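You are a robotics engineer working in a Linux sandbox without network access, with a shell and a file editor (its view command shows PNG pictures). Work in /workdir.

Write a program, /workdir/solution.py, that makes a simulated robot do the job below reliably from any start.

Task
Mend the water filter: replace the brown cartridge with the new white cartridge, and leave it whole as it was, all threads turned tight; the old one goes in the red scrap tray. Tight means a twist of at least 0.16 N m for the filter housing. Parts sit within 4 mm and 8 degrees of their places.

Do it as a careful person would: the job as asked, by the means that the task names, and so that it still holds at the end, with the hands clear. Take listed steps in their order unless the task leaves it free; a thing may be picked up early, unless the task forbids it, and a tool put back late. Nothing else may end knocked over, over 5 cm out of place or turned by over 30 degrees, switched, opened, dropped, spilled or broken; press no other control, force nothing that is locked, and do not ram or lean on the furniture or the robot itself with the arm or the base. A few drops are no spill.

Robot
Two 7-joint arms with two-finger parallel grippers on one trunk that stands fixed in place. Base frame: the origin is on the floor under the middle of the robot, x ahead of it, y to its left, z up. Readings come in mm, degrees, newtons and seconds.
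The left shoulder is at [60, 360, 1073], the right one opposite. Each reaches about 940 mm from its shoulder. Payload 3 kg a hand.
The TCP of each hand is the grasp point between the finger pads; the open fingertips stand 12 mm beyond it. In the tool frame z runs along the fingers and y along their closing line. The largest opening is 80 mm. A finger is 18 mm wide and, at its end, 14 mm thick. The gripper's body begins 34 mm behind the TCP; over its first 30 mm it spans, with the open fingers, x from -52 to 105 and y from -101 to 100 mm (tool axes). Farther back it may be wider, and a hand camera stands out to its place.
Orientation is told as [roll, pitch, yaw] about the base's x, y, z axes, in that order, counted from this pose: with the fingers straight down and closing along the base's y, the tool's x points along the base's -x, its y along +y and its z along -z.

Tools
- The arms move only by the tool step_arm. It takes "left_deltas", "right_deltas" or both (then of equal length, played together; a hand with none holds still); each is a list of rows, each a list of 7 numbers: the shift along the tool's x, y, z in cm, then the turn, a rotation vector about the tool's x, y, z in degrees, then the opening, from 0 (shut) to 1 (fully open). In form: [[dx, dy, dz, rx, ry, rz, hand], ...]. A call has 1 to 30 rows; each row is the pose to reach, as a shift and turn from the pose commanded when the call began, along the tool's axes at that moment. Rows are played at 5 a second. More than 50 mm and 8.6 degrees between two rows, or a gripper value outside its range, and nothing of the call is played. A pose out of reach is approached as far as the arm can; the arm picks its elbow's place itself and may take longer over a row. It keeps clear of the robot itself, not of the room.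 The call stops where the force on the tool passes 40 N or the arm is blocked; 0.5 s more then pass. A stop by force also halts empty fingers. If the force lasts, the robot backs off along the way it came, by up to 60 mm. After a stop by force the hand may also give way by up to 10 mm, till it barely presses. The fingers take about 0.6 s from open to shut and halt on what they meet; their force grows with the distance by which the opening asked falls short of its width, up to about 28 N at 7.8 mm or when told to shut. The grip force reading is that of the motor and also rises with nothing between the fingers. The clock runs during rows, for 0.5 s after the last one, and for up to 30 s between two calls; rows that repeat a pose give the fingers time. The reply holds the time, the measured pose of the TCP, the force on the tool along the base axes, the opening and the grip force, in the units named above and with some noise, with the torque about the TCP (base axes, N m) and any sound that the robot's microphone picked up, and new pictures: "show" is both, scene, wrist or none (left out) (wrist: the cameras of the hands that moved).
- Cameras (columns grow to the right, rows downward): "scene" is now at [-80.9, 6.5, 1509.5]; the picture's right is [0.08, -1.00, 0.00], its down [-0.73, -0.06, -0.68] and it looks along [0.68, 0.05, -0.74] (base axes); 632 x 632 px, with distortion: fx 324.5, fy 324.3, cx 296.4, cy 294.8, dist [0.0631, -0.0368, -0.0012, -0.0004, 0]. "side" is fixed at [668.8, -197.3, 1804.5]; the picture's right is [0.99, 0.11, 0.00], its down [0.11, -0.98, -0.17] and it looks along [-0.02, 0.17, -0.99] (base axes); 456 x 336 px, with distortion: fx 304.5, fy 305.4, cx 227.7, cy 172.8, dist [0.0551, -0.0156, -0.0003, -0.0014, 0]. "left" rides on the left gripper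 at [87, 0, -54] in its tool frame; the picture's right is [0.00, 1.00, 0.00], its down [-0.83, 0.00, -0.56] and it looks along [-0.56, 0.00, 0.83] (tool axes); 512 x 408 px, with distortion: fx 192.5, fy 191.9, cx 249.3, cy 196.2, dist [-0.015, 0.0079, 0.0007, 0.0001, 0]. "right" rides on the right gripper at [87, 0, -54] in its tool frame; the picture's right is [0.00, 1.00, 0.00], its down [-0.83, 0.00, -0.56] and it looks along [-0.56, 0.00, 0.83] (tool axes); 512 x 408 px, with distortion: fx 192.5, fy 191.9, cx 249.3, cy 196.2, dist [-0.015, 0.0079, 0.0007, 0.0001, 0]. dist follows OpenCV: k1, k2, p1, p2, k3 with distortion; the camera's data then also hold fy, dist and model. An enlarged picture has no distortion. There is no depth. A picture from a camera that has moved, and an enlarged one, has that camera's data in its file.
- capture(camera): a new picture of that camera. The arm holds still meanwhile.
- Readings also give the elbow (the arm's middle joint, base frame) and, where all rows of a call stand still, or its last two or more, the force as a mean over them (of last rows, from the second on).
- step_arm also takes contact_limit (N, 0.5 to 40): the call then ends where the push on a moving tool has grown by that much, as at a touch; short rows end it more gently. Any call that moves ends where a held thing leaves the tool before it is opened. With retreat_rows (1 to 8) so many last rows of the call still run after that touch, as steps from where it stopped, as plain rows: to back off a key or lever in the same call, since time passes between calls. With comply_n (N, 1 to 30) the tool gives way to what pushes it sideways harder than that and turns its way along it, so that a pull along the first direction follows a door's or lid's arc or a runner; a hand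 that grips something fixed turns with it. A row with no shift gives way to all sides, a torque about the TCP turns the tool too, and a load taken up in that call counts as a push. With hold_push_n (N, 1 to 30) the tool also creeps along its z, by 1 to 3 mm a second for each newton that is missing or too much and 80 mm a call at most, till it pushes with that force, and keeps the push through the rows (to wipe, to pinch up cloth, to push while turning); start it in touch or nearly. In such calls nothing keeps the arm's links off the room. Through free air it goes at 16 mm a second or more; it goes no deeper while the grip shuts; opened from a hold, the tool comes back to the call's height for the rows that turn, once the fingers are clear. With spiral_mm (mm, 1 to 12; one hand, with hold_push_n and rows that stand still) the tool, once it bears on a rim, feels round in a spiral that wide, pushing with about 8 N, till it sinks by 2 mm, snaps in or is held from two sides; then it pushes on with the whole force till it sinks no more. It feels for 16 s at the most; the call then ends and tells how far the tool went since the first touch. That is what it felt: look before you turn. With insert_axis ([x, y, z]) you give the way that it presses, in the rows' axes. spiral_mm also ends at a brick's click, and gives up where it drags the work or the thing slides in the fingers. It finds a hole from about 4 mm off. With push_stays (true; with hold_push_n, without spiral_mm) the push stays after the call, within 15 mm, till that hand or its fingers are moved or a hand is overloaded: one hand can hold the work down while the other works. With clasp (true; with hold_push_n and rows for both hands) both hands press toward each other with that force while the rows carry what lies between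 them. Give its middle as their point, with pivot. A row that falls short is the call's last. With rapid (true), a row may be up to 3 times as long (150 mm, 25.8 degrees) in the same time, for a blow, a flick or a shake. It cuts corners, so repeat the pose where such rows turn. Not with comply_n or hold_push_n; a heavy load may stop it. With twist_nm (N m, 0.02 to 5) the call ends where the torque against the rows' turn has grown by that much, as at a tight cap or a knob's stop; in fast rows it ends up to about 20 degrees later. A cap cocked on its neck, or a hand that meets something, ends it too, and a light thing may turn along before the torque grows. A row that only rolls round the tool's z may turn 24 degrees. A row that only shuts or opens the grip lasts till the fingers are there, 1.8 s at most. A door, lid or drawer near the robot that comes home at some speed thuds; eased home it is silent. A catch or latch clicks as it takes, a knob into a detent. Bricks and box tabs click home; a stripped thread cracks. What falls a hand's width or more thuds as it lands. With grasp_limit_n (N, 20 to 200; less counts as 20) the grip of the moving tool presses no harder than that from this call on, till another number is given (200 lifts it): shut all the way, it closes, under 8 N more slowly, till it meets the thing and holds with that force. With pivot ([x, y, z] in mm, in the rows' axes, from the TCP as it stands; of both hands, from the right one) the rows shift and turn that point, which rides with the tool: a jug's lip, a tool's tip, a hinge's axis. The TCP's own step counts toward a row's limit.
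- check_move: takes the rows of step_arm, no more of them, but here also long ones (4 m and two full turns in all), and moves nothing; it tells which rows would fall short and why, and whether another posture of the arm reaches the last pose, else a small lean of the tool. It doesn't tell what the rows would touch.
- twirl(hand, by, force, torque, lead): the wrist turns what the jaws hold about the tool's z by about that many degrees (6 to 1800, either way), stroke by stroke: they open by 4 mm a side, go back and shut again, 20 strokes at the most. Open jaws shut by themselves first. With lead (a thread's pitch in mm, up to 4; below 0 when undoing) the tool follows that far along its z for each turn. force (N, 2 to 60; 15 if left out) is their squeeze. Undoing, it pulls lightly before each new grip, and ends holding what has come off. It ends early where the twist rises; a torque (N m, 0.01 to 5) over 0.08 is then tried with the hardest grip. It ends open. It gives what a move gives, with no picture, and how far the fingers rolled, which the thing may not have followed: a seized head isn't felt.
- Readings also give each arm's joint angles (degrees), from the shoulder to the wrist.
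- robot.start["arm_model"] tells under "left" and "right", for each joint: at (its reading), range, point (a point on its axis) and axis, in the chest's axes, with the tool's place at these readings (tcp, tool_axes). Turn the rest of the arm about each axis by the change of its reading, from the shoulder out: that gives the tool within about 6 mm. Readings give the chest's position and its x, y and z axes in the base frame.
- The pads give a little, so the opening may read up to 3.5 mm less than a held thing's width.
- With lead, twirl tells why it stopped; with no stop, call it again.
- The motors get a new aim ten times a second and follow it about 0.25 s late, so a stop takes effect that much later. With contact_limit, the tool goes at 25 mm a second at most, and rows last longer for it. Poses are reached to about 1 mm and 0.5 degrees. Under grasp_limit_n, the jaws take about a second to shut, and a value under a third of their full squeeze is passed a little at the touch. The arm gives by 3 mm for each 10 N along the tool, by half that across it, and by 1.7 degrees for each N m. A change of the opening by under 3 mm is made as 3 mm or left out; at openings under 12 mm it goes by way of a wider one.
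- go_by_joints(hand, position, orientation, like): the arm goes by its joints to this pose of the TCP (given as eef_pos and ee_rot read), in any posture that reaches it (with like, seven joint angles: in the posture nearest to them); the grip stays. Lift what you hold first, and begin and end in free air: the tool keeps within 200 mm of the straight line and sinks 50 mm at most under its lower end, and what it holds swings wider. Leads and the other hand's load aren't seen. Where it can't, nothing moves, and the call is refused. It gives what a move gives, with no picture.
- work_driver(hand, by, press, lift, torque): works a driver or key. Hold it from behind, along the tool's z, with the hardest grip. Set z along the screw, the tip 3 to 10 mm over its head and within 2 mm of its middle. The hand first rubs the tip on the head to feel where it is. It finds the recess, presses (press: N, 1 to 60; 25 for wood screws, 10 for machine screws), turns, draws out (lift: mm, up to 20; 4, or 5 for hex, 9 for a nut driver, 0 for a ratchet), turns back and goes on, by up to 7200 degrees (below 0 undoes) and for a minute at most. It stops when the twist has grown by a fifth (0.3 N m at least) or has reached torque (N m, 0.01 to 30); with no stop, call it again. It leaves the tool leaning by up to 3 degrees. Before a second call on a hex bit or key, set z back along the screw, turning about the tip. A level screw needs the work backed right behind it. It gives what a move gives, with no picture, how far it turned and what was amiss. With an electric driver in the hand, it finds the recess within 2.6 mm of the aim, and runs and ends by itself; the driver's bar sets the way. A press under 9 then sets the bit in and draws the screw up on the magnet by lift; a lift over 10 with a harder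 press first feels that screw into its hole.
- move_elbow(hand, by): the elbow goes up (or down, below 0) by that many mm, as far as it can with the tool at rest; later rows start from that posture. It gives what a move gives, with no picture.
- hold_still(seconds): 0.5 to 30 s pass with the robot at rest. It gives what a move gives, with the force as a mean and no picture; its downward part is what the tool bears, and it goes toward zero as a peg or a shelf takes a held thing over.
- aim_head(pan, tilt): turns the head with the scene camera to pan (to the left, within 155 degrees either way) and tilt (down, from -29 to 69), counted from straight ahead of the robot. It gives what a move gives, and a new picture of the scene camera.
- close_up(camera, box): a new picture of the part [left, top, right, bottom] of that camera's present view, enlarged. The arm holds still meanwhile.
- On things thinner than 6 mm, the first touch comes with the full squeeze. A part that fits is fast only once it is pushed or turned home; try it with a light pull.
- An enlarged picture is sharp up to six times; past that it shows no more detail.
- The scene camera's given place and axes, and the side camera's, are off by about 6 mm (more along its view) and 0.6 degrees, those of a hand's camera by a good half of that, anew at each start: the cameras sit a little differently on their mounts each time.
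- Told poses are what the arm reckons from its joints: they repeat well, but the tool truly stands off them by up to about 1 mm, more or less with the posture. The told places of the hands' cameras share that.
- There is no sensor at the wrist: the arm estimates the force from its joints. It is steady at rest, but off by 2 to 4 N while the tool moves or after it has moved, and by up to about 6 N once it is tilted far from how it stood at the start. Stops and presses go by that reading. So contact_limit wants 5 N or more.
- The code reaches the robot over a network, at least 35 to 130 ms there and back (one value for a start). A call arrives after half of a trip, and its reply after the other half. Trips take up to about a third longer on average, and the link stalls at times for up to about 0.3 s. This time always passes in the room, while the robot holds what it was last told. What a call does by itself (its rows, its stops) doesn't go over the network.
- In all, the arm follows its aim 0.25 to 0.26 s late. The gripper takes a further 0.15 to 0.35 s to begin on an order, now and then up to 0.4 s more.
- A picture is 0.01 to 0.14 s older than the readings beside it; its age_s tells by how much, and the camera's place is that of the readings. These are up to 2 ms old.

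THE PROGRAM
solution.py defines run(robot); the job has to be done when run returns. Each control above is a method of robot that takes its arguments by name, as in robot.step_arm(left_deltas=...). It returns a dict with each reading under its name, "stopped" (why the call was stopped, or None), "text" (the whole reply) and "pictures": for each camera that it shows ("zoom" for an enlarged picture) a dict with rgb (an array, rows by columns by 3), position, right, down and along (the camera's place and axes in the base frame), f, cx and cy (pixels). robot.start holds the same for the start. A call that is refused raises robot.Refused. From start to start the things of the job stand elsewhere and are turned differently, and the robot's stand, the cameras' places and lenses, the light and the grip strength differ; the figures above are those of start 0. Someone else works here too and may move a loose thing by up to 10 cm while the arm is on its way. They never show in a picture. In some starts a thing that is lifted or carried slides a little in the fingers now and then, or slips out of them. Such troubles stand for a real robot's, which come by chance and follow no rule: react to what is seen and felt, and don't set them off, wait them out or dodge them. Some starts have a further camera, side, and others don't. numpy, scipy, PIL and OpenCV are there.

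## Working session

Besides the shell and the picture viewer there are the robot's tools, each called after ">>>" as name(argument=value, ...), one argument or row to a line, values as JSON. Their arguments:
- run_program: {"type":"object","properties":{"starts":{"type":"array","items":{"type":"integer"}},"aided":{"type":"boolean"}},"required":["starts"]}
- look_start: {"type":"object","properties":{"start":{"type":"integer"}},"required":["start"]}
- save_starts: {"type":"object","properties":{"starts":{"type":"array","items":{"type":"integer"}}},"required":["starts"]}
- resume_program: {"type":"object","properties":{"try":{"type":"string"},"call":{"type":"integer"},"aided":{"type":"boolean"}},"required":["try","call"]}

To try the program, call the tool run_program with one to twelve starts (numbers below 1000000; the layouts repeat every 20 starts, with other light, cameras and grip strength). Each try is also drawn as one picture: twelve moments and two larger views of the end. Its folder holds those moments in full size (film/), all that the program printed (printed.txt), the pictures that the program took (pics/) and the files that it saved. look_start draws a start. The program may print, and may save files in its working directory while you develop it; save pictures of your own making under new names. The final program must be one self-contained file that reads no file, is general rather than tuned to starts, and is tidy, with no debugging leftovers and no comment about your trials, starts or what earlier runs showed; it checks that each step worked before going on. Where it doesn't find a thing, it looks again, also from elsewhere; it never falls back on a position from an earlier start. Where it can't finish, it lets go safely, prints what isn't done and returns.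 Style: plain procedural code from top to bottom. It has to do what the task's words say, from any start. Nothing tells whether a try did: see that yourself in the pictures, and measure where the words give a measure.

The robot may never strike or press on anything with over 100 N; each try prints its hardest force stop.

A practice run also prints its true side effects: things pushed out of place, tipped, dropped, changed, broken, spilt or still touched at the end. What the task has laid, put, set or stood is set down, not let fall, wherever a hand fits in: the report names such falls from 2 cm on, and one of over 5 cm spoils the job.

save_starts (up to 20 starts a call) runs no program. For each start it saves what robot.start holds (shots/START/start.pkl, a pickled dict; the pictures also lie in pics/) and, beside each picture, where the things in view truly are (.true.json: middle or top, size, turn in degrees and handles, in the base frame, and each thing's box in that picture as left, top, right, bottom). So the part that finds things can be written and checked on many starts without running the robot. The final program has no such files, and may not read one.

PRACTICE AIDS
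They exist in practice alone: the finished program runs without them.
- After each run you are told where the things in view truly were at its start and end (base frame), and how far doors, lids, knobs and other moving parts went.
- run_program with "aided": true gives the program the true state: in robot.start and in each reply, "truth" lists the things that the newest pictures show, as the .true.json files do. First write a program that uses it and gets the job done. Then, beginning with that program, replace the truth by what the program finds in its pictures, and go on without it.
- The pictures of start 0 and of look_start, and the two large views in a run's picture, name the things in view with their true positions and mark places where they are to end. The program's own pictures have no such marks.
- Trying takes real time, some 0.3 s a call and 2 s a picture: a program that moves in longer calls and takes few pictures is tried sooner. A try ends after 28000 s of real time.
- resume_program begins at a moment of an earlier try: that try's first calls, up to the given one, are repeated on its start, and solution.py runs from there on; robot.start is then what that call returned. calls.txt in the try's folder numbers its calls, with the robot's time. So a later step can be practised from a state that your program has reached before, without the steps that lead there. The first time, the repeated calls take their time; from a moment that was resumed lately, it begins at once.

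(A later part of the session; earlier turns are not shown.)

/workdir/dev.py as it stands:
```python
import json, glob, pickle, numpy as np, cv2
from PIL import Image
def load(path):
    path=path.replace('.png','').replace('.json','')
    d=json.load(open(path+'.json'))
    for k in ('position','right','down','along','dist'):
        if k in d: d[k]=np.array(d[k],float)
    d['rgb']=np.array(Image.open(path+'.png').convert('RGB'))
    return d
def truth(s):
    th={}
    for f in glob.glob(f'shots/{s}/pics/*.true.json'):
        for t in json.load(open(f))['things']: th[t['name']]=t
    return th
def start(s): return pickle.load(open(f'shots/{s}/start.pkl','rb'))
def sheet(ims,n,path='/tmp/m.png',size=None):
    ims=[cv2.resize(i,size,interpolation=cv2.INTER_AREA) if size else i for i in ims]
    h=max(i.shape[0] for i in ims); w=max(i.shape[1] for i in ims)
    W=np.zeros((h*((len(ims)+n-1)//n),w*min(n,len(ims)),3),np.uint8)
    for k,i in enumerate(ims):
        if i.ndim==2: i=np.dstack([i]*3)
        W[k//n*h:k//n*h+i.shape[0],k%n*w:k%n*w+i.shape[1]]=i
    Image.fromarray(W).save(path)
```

View /workdir/runs/043_start0/film.png

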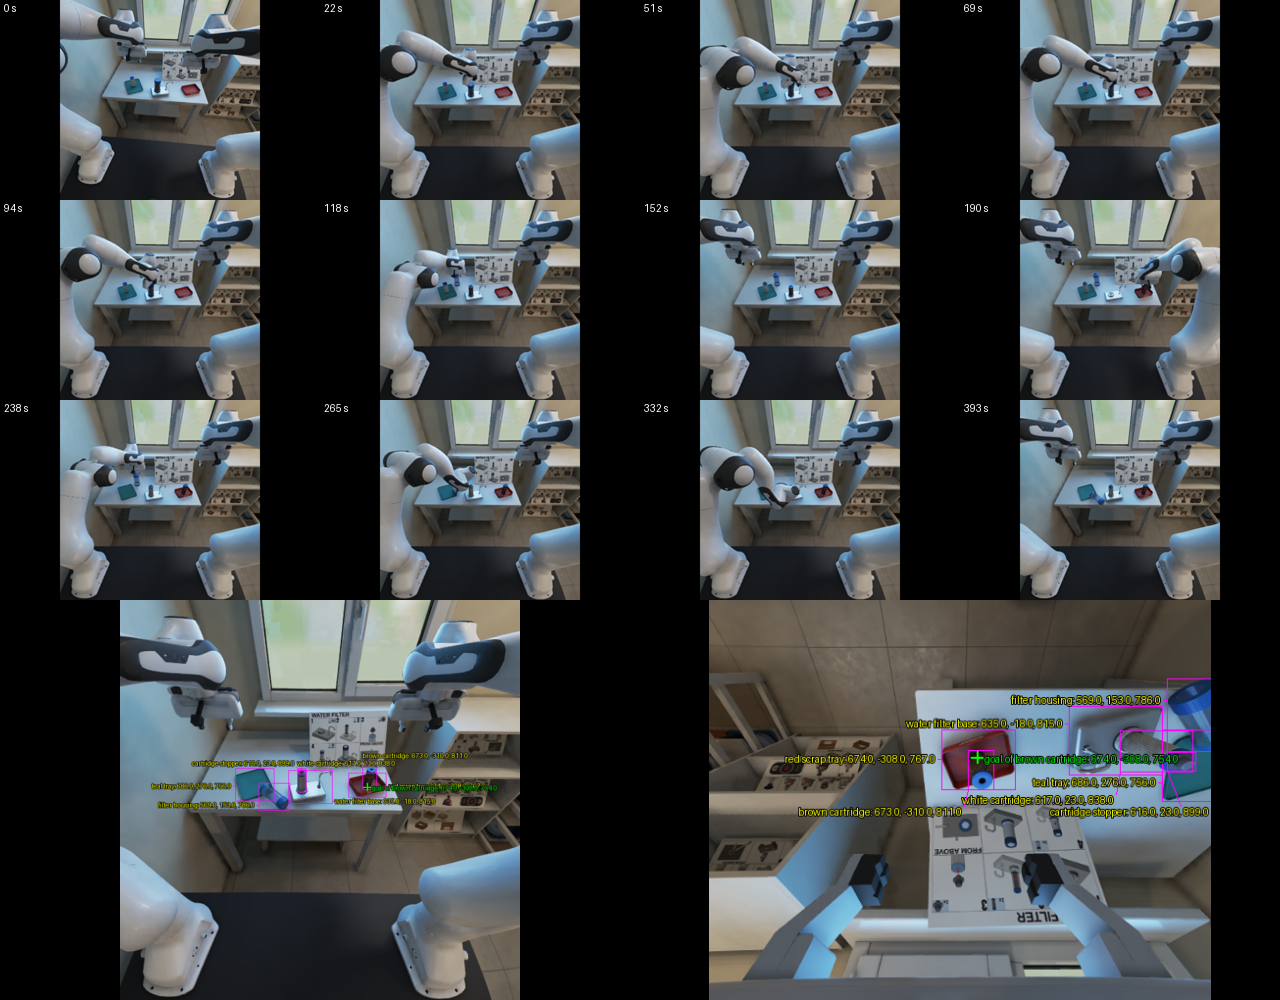

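```bash
cd /workdir; diff p2_v3a.py p2_motion.py; diff p3_v3a.py p3_job.py
```

```text
7c7
< MIDDLE_YAW = {'left': -90.0, 'right': 50.0}  # the middle of each wrist's range
---
> MIDDLE_YAW = {'left': -60.0, 'right': 60.0}  # the middle of each wrist's range
12c12
< SLANT = 35.0  # a part that leans more counts as lying, and is gripped at this slant
---
> SLANT = 35.0  # a part that leans more counts as lying; the hand slants so much to stand one up
64a65,72
> def middle_of(thing):
>     return (thing['top'] + foot_of(thing)) / 2
> 
> 
> def lies(thing):
>     return lean(thing['up']) > SLANT
> 
> 
77c85
<     return lean(thing['up']) < SLANT and SEAT - 6 < foot_of(thing)[2] < SEAT + 30
---
>     return not lies(thing) and SEAT - 6 < foot_of(thing)[2] < SEAT + 30
131c139,140
<     """Goes straight to a pose and makes sure that it got there."""
---
>     """Goes straight to a pose and makes sure that it got there. If it meets something, it goes back."""
>     start = tool_pose(rig, hand)
133a143,144
>             move(rig, hand, *start, step=15)
>             ask(rig, 'move_elbow', hand=hand, by=100)
164c175,176
<         needs.append((held['part']['radius'] + 25, foot_of(held)[2] + 24))
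---
>         foot, radius = foot_of(held), held['part']['radius']
>         needs.append((np.hypot(*foot[:2]) + radius + 25, foot[2] + radius * np.hypot(*held['up'][:2]) + 24))
169c181,184
<     """Goes up, across and down to a pose, turning the way that the wrist allows."""
---
>     """Goes up, across and down to a pose, turning the way that the wrist allows.
> 
>     The hand travels upright and slants only at the ends, since slanting on the way swings the elbow out.
>     """
171,173c186,189
<     slanted = max(lean(-start_axes[:, 2]), lean(-axes[:, 2])) > 20
<     level = max(safe_level(rig, hand, start, place), HIGH if slanted else 0)
<     if not slanted and spare_reach(hand, place) < -10:
---
>     first, last = heading(-start_axes[:, 0]), heading(-axes[:, 0])
>     slanted = lean(-axes[:, 2]) > 10
>     level = safe_level(rig, hand, start, place)
>     if spare_reach(hand, place) < -10:
177,178c193,195
<     first, last = ((heading(-a[:, 0]) - MIDDLE_YAW[hand] + 180) % 360 for a in (start_axes, axes))
<     if abs(first - last) > 150:
---
>     if lean(-start_axes[:, 2]) > 10:
>         reach(rig, hand, tool_pose(rig, hand)[0], upright(first))
>     if np.ptp((np.array([first, last]) - MIDDLE_YAW[hand] + 180) % 360) > 150:
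180d196
<     care = {'contact_limit': 15} if slanted else {}
182c198,201
<         reach(rig, hand, at_height(place, level), axes, **care)
---
>         reach(rig, hand, at_height(place, level), upright(last) if slanted else axes)
>     care = {'contact_limit': 15} if slanted else {}
>     if slanted:
>         reach(rig, hand, place, upright(last), **care)
191a211,215
> def across(thing, yaw):
>     """Of the two turns in which the fingers close across a lying part, the one nearer to yaw."""
>     return yaw + (heading(thing['up']) - yaw + 90) % 180 - 90
> 
> 
193c217,221
<     """The hand's pose round a part: along its axis or, if it lies, slanting, with the camera toward its foot."""
---
>     """The hand's pose round a part: along its axis or, if it lies, across it.
> 
>     A lying part is gripped by its middle, unless its top points inward and toward the robot. Only then can the hand
>     slant, with the camera toward the foot, and grip it by the top to stand it up.
>     """
196c224,226
<     if lean(up) > SLANT:
---
>     if not lies(thing):
>         return thing['top'] - thing['part']['depth'] * up, tilt @ upright(yaw)
>     if abs(yaw) > 100 and upright(yaw)[:, 0] @ up < 0:
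198c228
<     return thing['top'] - thing['part']['depth'] * up, tilt @ upright(yaw)
---
>     return middle_of(thing) + 2 * UP, upright(across(thing, yaw))
257,258c287,288
<     lies = lean(up) > SLANT
<     view = look(rig, hand, [guess, foot_of(thing)] if lies else guess, 55)
---
>     lying = lies(thing)
>     view = look(rig, hand, [guess, foot_of(thing)] if lying else guess, 55)
261,263c291,293
<         fits = [] if lies else [fit_standing(view, form, guess, 14, 0 if form is COLLAR else 5)]
<         if lies or fits[0][2] < 0.6 and form is not COLLAR:
<             fits.append(fit_free(view, form, guess if lies else fits[0][0], up))
---
>         fits = [] if lying else [fit_standing(view, form, guess, 14, 0 if form is COLLAR else 5)]
>         if lying or fits[0][2] < 0.6 and form is not COLLAR:
>             fits.append(fit_free(view, form, guess if lying else fits[0][0], up))
282c312
<             spots = spots[apart(spots, (other['top'] + foot_of(other)) / 2) > 38]
---
>             spots = spots[apart(spots, middle_of(other)) > 38]
300c330,332
<             turn = free_yaw(rig, lambda yaw: grip_pose(thing, yaw)) if yaw is None else yaw
---
>             turn = across(thing, MIDDLE_YAW[hand]) if lies(thing) else yaw
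>             if turn is None:
>                 turn = free_yaw(rig, lambda yaw: grip_pose(thing, yaw))
355c387
<     """Shuts the hand on a part, checks that it is between the pads and notes the spot where it stood or lay."""
---
>     """Shuts the hand on a part, checks that it is between the pads and notes how it stood or lay."""
362,363d393
<     lay = lean(thing['up']) > SLANT
<     spot = (thing['top'] + foot_of(thing)) / 2 - part['radius'] * UP if lay else foot_of(thing)
365c395
<                          'lay': lay, 'spot': spot}
---
>                          'was': dict(thing)}
414c444
<     A load that is seen to have slid half way out of the fingers is put back on its spot, to be gripped anew.
---
>     A load that is seen to have slid half way out of the fingers is put back, to be gripped anew.
420,421c450,451
<         if held['top'][2] > (FINGERTIP - held['part']['depth']) / 2 and apart(foot, held['spot']) < 15:
<             set_down(rig, hand, held['spot'], yaw, foot[2] - 14, 8)
---
>         if held['top'][2] > (FINGERTIP - held['part']['depth']) / 2 and apart(foot, foot_of(held['was'])) < 15:
>             set_down(rig, hand, foot_of(held['was']), yaw, foot[2] - 14, 8)
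426a457,504
> def free_spot(rig, hand, inset, lack):
>     """A spot of bare table on a hand's side of the filter where the hand lacks no more room than lack, or None.
> 
>     It is best near the filter and inset so far from the table's front edge.
>     """
>     points, room, from_sides = bare_table(survey(rig), seat(rig) + (0, 120 * SIDES[hand], 0))
>     tops, radii = obstacles(rig)
>     from_tall = (apart(points[:, None], tops) - radii)[:, tops[:, 2] > SEAT + 10].min(1)
>     ahead, left = (points - seat(rig))[:, :2].T
>     margin = np.min([room - 44, from_sides - 125, from_tall - 108, SIDES[hand] * left - 40 - np.clip(ahead, 0, 90),
>                      spare_reach(hand, points + 310 * UP) - 10], axis=0)
>     from_front = np.minimum(ahead - ahead.min(initial=0), 140)
>     worth = np.minimum(margin, 22) - 0.15 * np.abs(from_front - inset) - 0.08 * apart(points, seat(rig))
>     good = (room >= 36) & (margin > -lack)
>     return points[good][worth[good].argmax()] if good.any() else None
> 
> 
> def find_room(rig, hand, inset):
>     """A free spot for the load, looked for with the hand still over the filter or else out of the head's view."""
>     spot = free_spot(rig, hand, inset, 8) if apart(tool_pose(rig, hand)[0], seat(rig)) < 30 else None
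>     if spot is None:
>         rest(rig, hand)
>         spot = free_spot(rig, hand, inset, 35)
>     if spot is None:
>         raise Trouble('there is no free room on the table')
>     return spot
> 
> 
> def park(rig, hand):
>     """Stands the load on a free spot of the table. Gives the hand's turn."""
>     spot = find_room(rig, hand, 140)
>     yaw = free_yaw(rig, lambda yaw: standing_pose(rig, hand, spot, yaw))
>     go_over(rig, hand, *standing_pose(rig, hand, spot + 60 * UP, yaw))
>     measure_hold(rig, hand)
>     set_down(rig, hand, spot, yaw, TABLE + 10, 3)
>     return yaw
> 
> 
> def lay_down(rig, hand):
>     """Lays a part that was gripped lying on a free spot in front, with its top inward and toward the robot."""
>     held = rig['held'][hand]
>     place = find_room(rig, hand, 50) + held['part']['radius'] * UP
>     axes = upright(SIDES[hand] * (50 if held['up'][0] > 0 else -130))
>     go_over(rig, hand, place + 24 * UP, axes)
>     move(rig, hand, place - 14 * UP, axes, step=3, contact_limit=7)
>     let_go(rig, hand)
> 
> 
428,430c506,510
<     """Turns a part that was gripped lying upright in the air, and stands it on the spot where it lay."""
<     spot = rig['held'][hand]['spot']
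<     yaw = free_yaw(rig, lambda yaw: standing_pose(rig, hand, spot, yaw), SIDES[hand] * np.arange(-30, 61, 15))
---
>     """Turns a lying part that was gripped by its top upright in the air, and stands it on the spot where it lay."""
>     held = rig['held'][hand]
>     spot = middle_of(held['was']) - held['part']['radius'] * UP
>     inward = 30 * SIDES[hand]  # The elbow swings to the side toward which the wrist leans.
>     yaw = inward + free_yaw(rig, lambda yaw: standing_pose(rig, hand, spot, inward + yaw), span(30, 15))
437,438c517,518
<     """Picks a part up, standing it up first if it lies, and lifts its foot to this height."""
<     for _ in range(3):
---
>     """Picks a part up and lifts its foot to this height. One that lies is first laid the right way and stood up."""
>     for _ in range(4):
442c522,523
<         if lean(-rig['held'][hand]['up']) < SLANT and not rig['held'][hand]['lay']:
---
>         held, yaw = rig['held'][hand], None
>         if not lies(held['was']):
445,446c526,529
<         stand_up(rig, hand)
<         yaw = None
---
>         if np.linalg.norm(held['top']) < held['part']['length'] / 3:
>             stand_up(rig, hand)
>         else:
>             lay_down(rig, hand)
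108,136d107
< def free_spot(rig, hand, lack):
<     """A spot of bare table on a hand's side of the filter where the hand lacks no more room than this, or None."""
<     points, room, from_sides = bare_table(survey(rig), seat(rig) + (0, 120 * SIDES[hand], 0))
<     tops, radii = obstacles(rig)
<     from_tall = (apart(points[:, None], tops) - radii)[:, tops[:, 2] > SEAT + 10].min(1)
<     ahead, left = (points - seat(rig))[:, :2].T
<     margin = np.min([room - 44, from_sides - 125, from_tall - 108, SIDES[hand] * left - 40 - np.clip(ahead, 0, 90),
<                      spare_reach(hand, points + 310 * UP) - 10], axis=0)
<     from_front = ahead - ahead.min(initial=0)
<     worth = np.minimum(margin, 22) + 0.15 * np.minimum(from_front, 140) - 0.08 * apart(points, seat(rig))
<     good = (room >= 36) & (margin > -lack)
<     return points[good][worth[good].argmax()] if good.any() else None
< 
< 
< def park(rig, hand):
<     """Stands the load on a free spot of the table. Gives the hand's turn."""
<     spot = free_spot(rig, hand, 8) if apart(tool_pose(rig, hand)[0], seat(rig)) < 30 else None
<     if spot is None:
<         rest(rig, hand)
<         spot = free_spot(rig, hand, 35)
<     if spot is None:
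<         raise Trouble('there is no free room on the table')
<     yaw = free_yaw(rig, lambda yaw: standing_pose(rig, hand, spot, yaw))
<     go_over(rig, hand, *standing_pose(rig, hand, spot + 60 * UP, yaw))
<     measure_hold(rig, hand)
<     set_down(rig, hand, spot, yaw, TABLE + 10, 3)
<     return yaw
< 
< 
269c240,242
<         if rig['held'][hand]:
---
>         if rig['held'][hand] and lies(rig['held'][hand]['was']):
>             lay_down(rig, hand)
>         elif rig['held'][hand]:
```

```bash
cd /workdir && cat x_probe.py; cat t23.py; sed -n '/== set the new/,$p' runs/043_start11/log.txt | head -24 | cut -c1-260
```

```text
_r0 = reach
def reach(rig, hand, *a, **k):
    try: _r0(rig, hand, *a, **k)
    finally: _log('    at', rig['now'][hand + '_eef_pos'], rig['now'][hand + '_ee_rot'], np.round(rig['now'][hand + '_joint angles']), 'elbow', rig['now'][hand + '_elbow'])
def run(robot):
    work_through(_resume(robot, '037_start1/rig_192.pkl'))
import sys, pickle, numpy as np, glob, re
np.set_printoptions(suppress=True, precision=0, linewidth=200)
for f in ('p1_vision.py','p2_motion.py','p3_job.py'): exec(open(f).read())
from dev import load, sheet
def picmap(run):
    calls=[int(l.split()[0]) for l in open(run+'/calls.txt') if l.split()[-1] in ('close_up','capture','aim_head')]
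    files=[f for f in sorted(glob.glob(run+'/pics/*.png'),key=lambda f:int(f.split('/')[-1].split('_')[0])) if '/000_' not in f]
    return dict(zip(calls,files))
ims=[]
runs=sorted(glob.glob('runs/020_*'))+['runs/016_start34','runs/016_start37']+[r for r in glob.glob('runs/019_start1[2-5]')]+glob.glob('runs/023_start1[67]')
for run in runs:
    m=[re.match(r'\[(\d+)\]\s+spot \[',l) for l in open(run+'/log.txt')]; m=[x for x in m if x]
    if not m: continue
    n=int(m[0][1]); pk=sorted(glob.glob(run+'/rig_*.pkl'))
    pk=[p for p in pk if int(p[-7:-4])>n]
    rig,_=pickle.load(open(pk[0],'rb'))
    for t in rig['things'].values():
        t['part']=[p for p in (HOUSING,CARTRIDGE,PLUGGED,STOPPER,COLLAR) if all(p.get(k)==t['part'].get(k) for k in ('length','depth'))][0]
    rig['things'].pop('housing',None)
    v=make_view(load(picmap(run)[n]),rig['mount']['scene']); survey=lambda rig: v
    pts,room,fs=bare_table(v,seat(rig)+(0,120,0))[:3]
    s=free_spot(rig,'left',8); 
    if s is None: s=free_spot(rig,'left',35)
    print(run,'seat',seat(rig)[:2],'spot',s[:2],'front',pts[:,0].min()-14,'back',pts[:,0].max()+14,'from front %.0f'%(s[0]-pts[:,0].min()+14),'room %.0f'%room[apart(pts,s).argmin()],'sides %.0f'%fs[apart(pts,s).argmin()],'spare %.0f'%spare_reach('left',s+310*UP))
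    im=v['rgb'].copy(); cv2.circle(im,tuple(int(a) for a in pixels(v,s)),6,(255,0,255),-1); ims.append(cv2.resize(im,None,fx=0.6,fy=0.6))
sheet(ims,4)
[140] == set the new cartridge on the filter 196.3 wall 249
[142]   stand CARTRIDGE [712.1 206.1 868.9] d [ 0.4 -0.1 -1.1] share 0.65 score 0.35 err [-0.9  0.1]
[142]   stand PLUGGED [711.4 206.2 869.9] d [-0.3  0.1 -0. ] share 0.73 score 0.59 err [-1.6  0.2]
[142]   measure True PLUGGED [711.4 206.2 869.9] lean 0 err [-1.6  0.2]
[146]   grip new cartridge 207.3 40.6 [711.2, 206.0, 857.7] [1.0, 0.4, 1.4]
[147]   stop 208.9 stopped in row 6 (left hand): the held thing left the tool; the commanded pose i
[147]   let go new cartridge 208.9 foot [711.  206.7 827.4] [-0.5, 1.5, -1.5] LOST
[150]   MOVED 212.6 white cartridge [713. 206. 811.] [734. 323. 777.] tilt 97 yaw 142.0
[150]   MOVED 212.6 cartridge stopper [713. 207. 872.] [785. 429. 765.] tilt 117 yaw -180.0
[151]   LOST state [('white car', [734.0, 323.0, 777.0], 97), ('cartridge', [785.0, 429.0, 765.0], 117), ('filter ho', [697.0, 359.0, 820.0], 0), ('brown car', [701.0, -304.0, 811.0], 0)]
[151] >> Could not set the new cartridge on the filter: the new cartridge slipped out.
[151]   elbow 307.1 359.0 [14. 29. -0. 99.  0. 52. 13.]
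[151] == set the new cartridge on the filter 212.6 wall 267
[154]   anyhow PLUGGED [759.6 376.5 772.5] [0.5 0.9 0. ] 0.42
[156]   stop 220.8 stopped in row 3 (left hand): the force on the tool passed its limit at 40 N (th
[158] >> Could not set the new cartridge on the filter: the left hand met something.
[158]   elbow 380.0 359.0 [ -10.   32.   15.   98.  -10.   52. -112.]
[158] == set the new cartridge on the filter 222.7 wall 275
[161]   anyhow PLUGGED [759.6 376.5 772.5] [0.5 0.9 0. ] 0.43
[163]   stop 233.6 stopped in row 3 (left hand): the force on the tool passed its limit at 40 N (th
[165] >> Could not set the new cartridge on the filter: the left hand met something.
[165]   elbow 385.1 360.0 [ -12.   32.   17.   98.  -11.   52. -111.]
[165] == set the new cartridge on the filter 235.4 wall 285
[168]   anyhow PLUGGED [759.6 376.5 772.5] [0.5 0.9 0. ] 0.42
```

```bash
cd /workdir && for s in 4 5 6 7 11 13 14; do echo "######## $s"; awk '/INJECTED/{f=1} f' runs/042_start$s/log.txt | awk '/ spot /{g=1} g' | grep -E "    at |spot|stop|let go|grip|>>" | cut -c1-140 | head -17; done
```

```text
######## 4
[187]   spot [746. 172. 750.]
[188]     at [560.7, 286.0, 1150.2] [-0.1, -0.1, -89.8] [  4. -10.   4. 118.   1.  72. -82.] elbow [87.0, 352.1, 1398.0]
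[189]     at [747.1, 172.8, 841.5] [-0.3, 0.1, -179.9] [   5.   46.   12.   86.  -12.   50. -158.] elbow [339.0, 317.0, 1237.0]
[190]     at [745.8, 171.6, 805.1] [0.2, 0.1, -179.8] [   5.   49.   12.   86.  -13.   46. -158.] elbow [349.0, 315.9, 1218.9]
[191]   stop 276.1 stopped in row 11 (left hand): the force on the tool changed by as much as was a
[191]   let go housing 276.1 foot [816.1 171.8 780.2] [1.7, -0.2, -0.2] 
[193]     at [745.8, 172.2, 841.0] [0.1, 0.2, 179.6] [   4.   45.   14.   87.  -13.   49. -158.] elbow [339.0, 320.1, 1238.0]
[194]     at [651.0, 172.8, 841.9] [0.1, -0.2, 179.7] [   2.   32.   16.  111.  -13.   39. -154.] elbow [293.2, 327.8, 1299.1]
[195]     at [650.2, 173.8, 841.9] [0.1, 34.8, 179.4] [  51.   36.  -39.  127.  -41.  -14. -114.] elbow [252.1, 208.0, 1289.0]
[197]     at [650.1, 173.6, 841.5] [-0.5, -0.1, 179.6] [   1.   32.   17.  111.  -15.   39. -153.] elbow [294.3, 330.9, 1299.2]
[198]     at [652.6, 194.6, 843.1] [0.0, 0.1, 179.6] [  -1.   31.   17.  112.  -14.   38. -155.] elbow [291.9, 339.9, 1301.9]
[199]     at [653.0, 195.0, 843.0] [0.1, 35.2, 179.3] [  50.   37.  -41.  127.  -45.  -16. -112.] elbow [256.9, 212.8, 1287.8]
[203]     at [667.5, 194.4, 819.9] [0.0, 34.6, 179.7] [  46.   41.  -38.  123.  -45.  -16. -111.] elbow [275.1, 210.9, 1269.0]
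[204]     at [694.8, 195.3, 781.4] [0.0, 35.0, 179.8] [  42.   49.  -35.  115.  -43.  -17. -110.] elbow [303.1, 207.0, 1229.0]
[205]   grip housing 300.2 55.5 [694.8, 195.4, 781.6] [1.9, 2.0, 0.4]
[206]     at [694.2, 194.8, 905.2] [-0.1, 34.9, 179.7] [  29.   26.  -20.  122.  -45.   -2. -121.] elbow [257.0, 283.0, 1322.1]
[207]     at [694.4, 195.2, 906.1] [0.2, 0.3, 179.7] [  -2.   30.   18.  103.  -12.   48. -158.] elbow [288.0, 341.0, 1306.0]
######## 5
######## 6
[205]   spot [766. 208. 750.]
[206]     at [766.0, 208.1, 837.9] [0.0, -0.1, -0.1] [  1.  48.  14.  83. -13.  51.  19.] elbow [348.1, 334.0, 1225.1]
[207]     at [765.7, 207.4, 805.5] [0.0, 0.0, -0.2] [  2.  51.  13.  82. -14.  48.  19.] elbow [356.1, 332.0, 1208.0]
[208]   stop 299.5 stopped in row 11 (left hand): the force on the tool changed by as much as was a
[208]   let go housing 299.5 foot [836.3 206.7 781.4] [0.2, 0.5, 0.9] 
[210]     at [765.5, 208.7, 842.4] [0.0, 0.2, -0.1] [  2.  47.  14.  83. -13.  51.  19.] elbow [346.1, 333.0, 1228.0]
[211]     at [765.6, 208.4, 842.1] [0.0, 0.2, -89.8] [ -9.  51.  28.  82. -27.  54. -64.] elbow [353.1, 368.0, 1216.9]
[212]     at [671.2, 207.6, 841.2] [0.3, 0.1, 179.5] [ -28.   44.   46.  107.  -42.   48. -141.] elbow [318.0, 431.1, 1260.1]
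[213]     at [671.3, 208.6, 840.3] [0.2, 34.9, 179.4] [ -14.   34.   23.  116. -104.   13.  -79.] elbow [299.9, 385.2, 1292.9]
[216]     at [684.9, 205.1, 818.0] [-0.2, 35.1, 179.5] [ -12.   38.   23.  112. -106.   15.  -77.] elbow [316.9, 383.9, 1273.2]
[217]     at [711.9, 204.8, 780.4] [0.3, 35.0, 179.8] [ -11.   47.   21.  104. -108.   15.  -78.] elbow [343.1, 386.1, 1234.0]
[218]   grip housing 319.5 55.1 [712.0, 204.7, 780.7] [-1.4, 2.4, -1.2]
[219]     at [711.3, 203.6, 905.4] [0.5, 34.5, -180.0] [ -16.   30.   26.  114.  -79.   15. -102.] elbow [285.2, 385.8, 1308.0]
[220]     at [711.5, 203.6, 905.4] [-0.4, 0.1, -179.9] [ -24.   42.   45.   97.  -35.   56. -146.] elbow [314.9, 410.0, 1270.1]
[221]     at [711.7, 203.5, 905.8] [0.4, 0.1, -90.4] [-13.  36.  31.  98. -22.  52. -64.] elbow [305.2, 373.1, 1288.0]
[222]     at [759.8, 203.8, 938.9] [-0.1, 0.2, 30.2] [ 6. 38.  8. 83. -6. 59. 46.] elbow [316.1, 320.0, 1271.8]
[223]     at [760.0, 201.5, 939.4] [-0.1, -58.1, 30.3] [ 59.  42. -51. 106. -66.  16. 118.] elbow [243.0, 177.1, 1272.1]
######## 7
[181]   spot [802. 448. 750.]
[182]     at [801.8, 447.8, 849.9] [0.0, -0.2, 0.0] [-8. 51.  2. 74. -2. 55. -6.] elbow [353.9, 399.1, 1209.0]
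[183]     at [801.7, 448.3, 803.9] [-0.1, 0.1, 0.6] [-8. 55.  1. 73. -2. 52. -6.] elbow [364.0, 400.1, 1184.1]
[184]   stop 264.9 stopped in row 11 (left hand): the force on the tool changed by as much as was a
[184]   let go housing 264.9 foot [871.9 447.8 772.5] [0.8, 2.0, -0.4] 
[186]     at [801.9, 448.2, 845.2] [0.0, 0.2, 0.1] [-8. 51.  2. 74. -2. 55. -6.] elbow [356.1, 399.0, 1206.0]
[187]     at [802.0, 448.0, 845.0] [0.3, -0.1, -90.4] [-19.  53.  17.  74. -16.  55. -89.] elbow [350.9, 434.0, 1202.1]
[188]     at [706.4, 448.1, 848.2] [-0.1, -0.4, 179.7] [ -38.   41.   34.  102.  -30.   47. -170.] elbow [291.1, 484.0, 1267.0]
[189]     at [707.6, 448.9, 848.0] [0.3, 35.0, 179.9] [ -18.   35.    1.  118.  -54.  -12. -141.] elbow [297.0, 436.0, 1284.1]
[193]     at [723.0, 448.7, 818.5] [-0.3, 35.0, 179.0] [ -14.   41.   -2.  114.  -53.  -13. -141.] elbow [319.0, 430.1, 1258.8]
[194]     at [749.0, 447.5, 780.9] [-0.3, 35.0, 179.5] [ -13.   49.   -2.  106.  -51.  -13. -141.] elbow [343.0, 431.1, 1220.1]
[195]   grip housing 286.3 55.0 [748.9, 447.1, 781.0] [1.1, 0.9, 1.5]
[196]     at [748.3, 447.4, 906.1] [0.1, 34.9, 179.8] [ -36.   34.   24.  113.  -50.    3. -150.] elbow [274.0, 472.9, 1292.0]
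[197]     at [748.7, 446.7, 906.9] [-0.2, 0.3, 179.5] [ -38.   42.   38.   91.  -30.   57. -171.] elbow [298.0, 479.9, 1262.1]
[198]     at [749.3, 447.5, 906.2] [-0.1, -0.3, -90.1] [-26.  38.  22.  91. -16.  54. -88.] elbow [304.1, 441.9, 1274.0]
[199]     at [797.0, 444.4, 941.0] [0.0, -0.1, 30.1] [-7. 42.  0. 75. -0. 63. 24.] elbow [332.1, 392.0, 1250.2]
[200]     at [796.4, 446.5, 940.0] [0.2, -57.7, 29.9] [ 43.  55. -61. 110. -25. -16.  76.] elbow [316.0, 219.0, 1220.0]
######## 11
[197]   spot [818. 352. 750.]
[198]     at [817.0, 351.5, 837.8] [0.0, 0.1, 0.2] [  7.  55. -10.  70.   9.  56.  -3.] elbow [364.0, 336.0, 1189.9]
[199]     at [818.1, 351.5, 806.6] [0.0, 0.0, 0.2] [ 7. 58. -9. 68. 10. 54. -4.] elbow [370.9, 335.8, 1170.9]
[200]   stop 291.6 stopped in row 12 (left hand): the force on the tool changed by as much as was a
[200]   let go housing 291.6 foot [888.5 351.4 781.5] [0.8, -0.6, 1.5] 
[202]     at [818.2, 351.6, 841.8] [-0.3, 0.0, -0.2] [ 7. 54. -9. 69.  9. 57. -4.] elbow [364.0, 338.1, 1190.0]
[203]     at [818.7, 351.4, 841.9] [-0.1, 0.0, -90.2] [ -4.  54.   7.  69.  -7.  57. -86.] elbow [365.0, 371.1, 1189.9]
[204]   stop 300.2 stopped in row 8 (left hand): the arm was blocked (forearm on something outside)
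[206]     at [818.9, 351.8, 841.9] [0.1, 0.0, -90.1] [ -4.  54.   7.  69.  -7.  57. -86.] elbow [364.0, 373.1, 1189.9]
[206] >> Could not put the housing back: the left hand met something.
[207]     at [747.9, 352.9, 1029.4] [-0.1, 0.0, 0.1] [ 6. 27. -7. 88.  4. 66. -1.] elbow [275.1, 347.0, 1317.9]
[209]     at [792.2, 401.8, 858.7] [0.0, 0.2, -96.5] [-10.  48.   8.  79.  -8.  54. -96.] elbow [346.1, 396.1, 1226.0]
[211]     at [748.3, 352.2, 1029.5] [0.0, 0.0, -89.5] [ -8.  27.  10.  87.  -5.  66. -86.] elbow [276.0, 374.0, 1317.2]
[213]   stop 322.0 stopped in row 11 (left hand): the arm was blocked (forearm on something outside
[215]     at [748.6, 351.5, 1029.1] [0.1, 0.0, -89.5] [ -2.  27.   3.  87.  -2.  66. -88.] elbow [275.9, 361.8, 1317.8]
[215] >> Could not put the housing back: the left hand met something.
[216]     at [747.2, 352.7, 1030.9] [-0.2, 0.0, 0.2] [ 8. 27. -9. 88.  5. 66. -2.] elbow [275.1, 342.9, 1318.0]
######## 13
[188]   spot [818. 224. 750.]
[189]     at [817.0, 221.4, 840.6] [-0.2, -0.2, -0.1] [ 20.  58. -16.  64.  16.  60.   3.] elbow [359.0, 273.0, 1171.8]
[190]     at [817.7, 224.9, 805.3] [-0.2, 0.3, -0.1] [ 20.  62. -15.  62.  16.  58.   3.] elbow [366.0, 274.9, 1150.9]
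[191]   stop 282.1 stopped in row 12 (left hand): the force on the tool changed by as much as was a
[191]   let go housing 282.1 foot [889.3 223.7 780.7] [-0.9, -1.1, 1.5] 
[193]     at [817.8, 224.2, 841.0] [-0.2, 0.1, 0.3] [ 20.  58. -15.  63.  15.  60.   4.] elbow [360.1, 276.0, 1171.0]
[194]     at [817.5, 224.3, 841.5] [0.3, 0.1, -90.2] [ 10.  57.   0.  64.  -1.  58. -80.] elbow [365.0, 306.1, 1176.9]
[195]     at [723.4, 224.8, 841.9] [-0.1, 0.0, 179.7] [  -3.   40.   16.   97.  -15.   45. -160.] elbow [325.9, 349.9, 1262.8]
[196]     at [724.9, 224.3, 841.3] [0.0, 34.7, 179.2] [  25.   38.  -20.  116.  -39.   -8. -127.] elbow [303.1, 277.0, 1274.1]
[199]     at [738.5, 225.2, 819.5] [-0.2, 34.9, 179.8] [  25.   43.  -20.  112.  -38.   -9. -126.] elbow [318.0, 271.0, 1253.0]
[202]     at [764.0, 225.1, 781.5] [-0.2, 35.3, 179.7] [  23.   51.  -18.  103.  -38.   -9. -126.] elbow [341.0, 270.9, 1213.0]
[203]   grip housing 303.6 55.5 [764.1, 225.3, 781.5] [-1.0, -1.4, 1.2]
[204]     at [764.4, 224.4, 906.3] [0.4, 35.2, -179.9] [  13.   33.   -6.  110.  -35.    3. -136.] elbow [296.1, 314.0, 1294.0]
[205]     at [764.5, 224.3, 906.4] [-0.2, -0.1, -180.0] [  -3.   42.   18.   84.  -14.   57. -162.] elbow [329.1, 348.0, 1258.1]
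[206]     at [765.3, 225.0, 907.0] [-0.1, 0.0, -90.1] [  8.  40.   3.  84.  -2.  56. -78.] elbow [323.1, 315.9, 1262.0]
[207]     at [812.6, 221.8, 941.6] [0.0, -0.3, 29.7] [ 21.  50. -18.  64.  14.  68.  34.] elbow [341.0, 277.0, 1218.0]
[208]     at [813.3, 222.4, 941.7] [0.9, -57.1, 29.6] [ 63.  60. -61. 101.  -8.   7.  73.] elbow [257.9, 131.9, 1195.9]
######## 14
[186]   spot [790. 180. 750.]
[187]     at [790.3, 180.0, 901.2] [-0.1, -0.2, 0.2] [  5.  48.  13.  72. -11.  61.  19.] elbow [347.0, 315.8, 1223.0]
[188]     at [789.5, 180.5, 805.6] [-0.1, 0.0, -0.3] [  6.  57.  11.  71. -12.  53.  19.] elbow [364.9, 312.1, 1178.1]
[189]   stop 274.9 stopped in row 11 (left hand): the force on the tool changed by as much as was a
[189]   let go housing 274.9 foot [860.5 181.3 786.3] [-0.9, -0.3, 0.8] 
[191]     at [789.3, 180.5, 900.5] [0.1, 0.3, 0.1] [  6.  48.  12.  72. -10.  61.  19.] elbow [347.2, 314.0, 1222.9]
[192]     at [789.6, 180.2, 900.2] [0.0, 0.3, -90.0] [ -3.  51.  26.  71. -22.  63. -66.] elbow [353.0, 340.8, 1215.0]
[193]     at [695.1, 180.2, 900.9] [0.1, 0.1, -179.8] [ -23.   40.   45.  100.  -34.   54. -144.] elbow [312.0, 402.9, 1276.0]
[194]     at [696.4, 180.5, 840.6] [0.1, 0.0, -179.5] [ -20.   46.   41.   99.  -38.   50. -142.] elbow [332.9, 401.0, 1248.0]
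[195]     at [695.7, 180.9, 840.9] [0.1, 35.2, -179.8] [ -3.  36.  15. 111. -95.  12. -82.] elbow [309.9, 353.2, 1282.9]
[197]     at [695.8, 180.5, 900.6] [0.0, 35.0, -179.8] [ -6.  28.  18. 115. -80.  13. -97.] elbow [279.0, 357.9, 1315.1]
[198]     at [695.5, 180.5, 900.8] [-0.1, -0.1, -179.9] [ -20.   38.   41.  100.  -31.   53. -146.] elbow [309.9, 391.0, 1281.1]
[199]     at [694.1, 186.8, 900.5] [0.0, 0.0, -179.4] [ -20.   38.   41.  101.  -30.   53. -146.] elbow [307.1, 393.9, 1284.0]
[200]     at [694.6, 187.1, 841.5] [-0.1, -0.1, -179.4] [ -18.   44.   37.  100.  -34.   48. -144.] elbow [328.2, 393.2, 1256.0]
[201]     at [694.7, 187.8, 840.9] [0.1, 35.3, -179.1] [  6.  34.   4. 111. -93.   8. -80.] elbow [305.0, 329.0, 1286.9]
[205]     at [709.7, 186.3, 818.5] [0.0, 35.0, -179.7] [  6.  39.   4. 106. -93.   7. -81.] elbow [321.9, 327.8, 1265.9]
[208]     at [736.0, 186.9, 779.9] [0.0, 34.9, -179.2] [  6.  47.   4.  98. -92.   7. -82.] elbow [346.0, 326.0, 1227.0]
```

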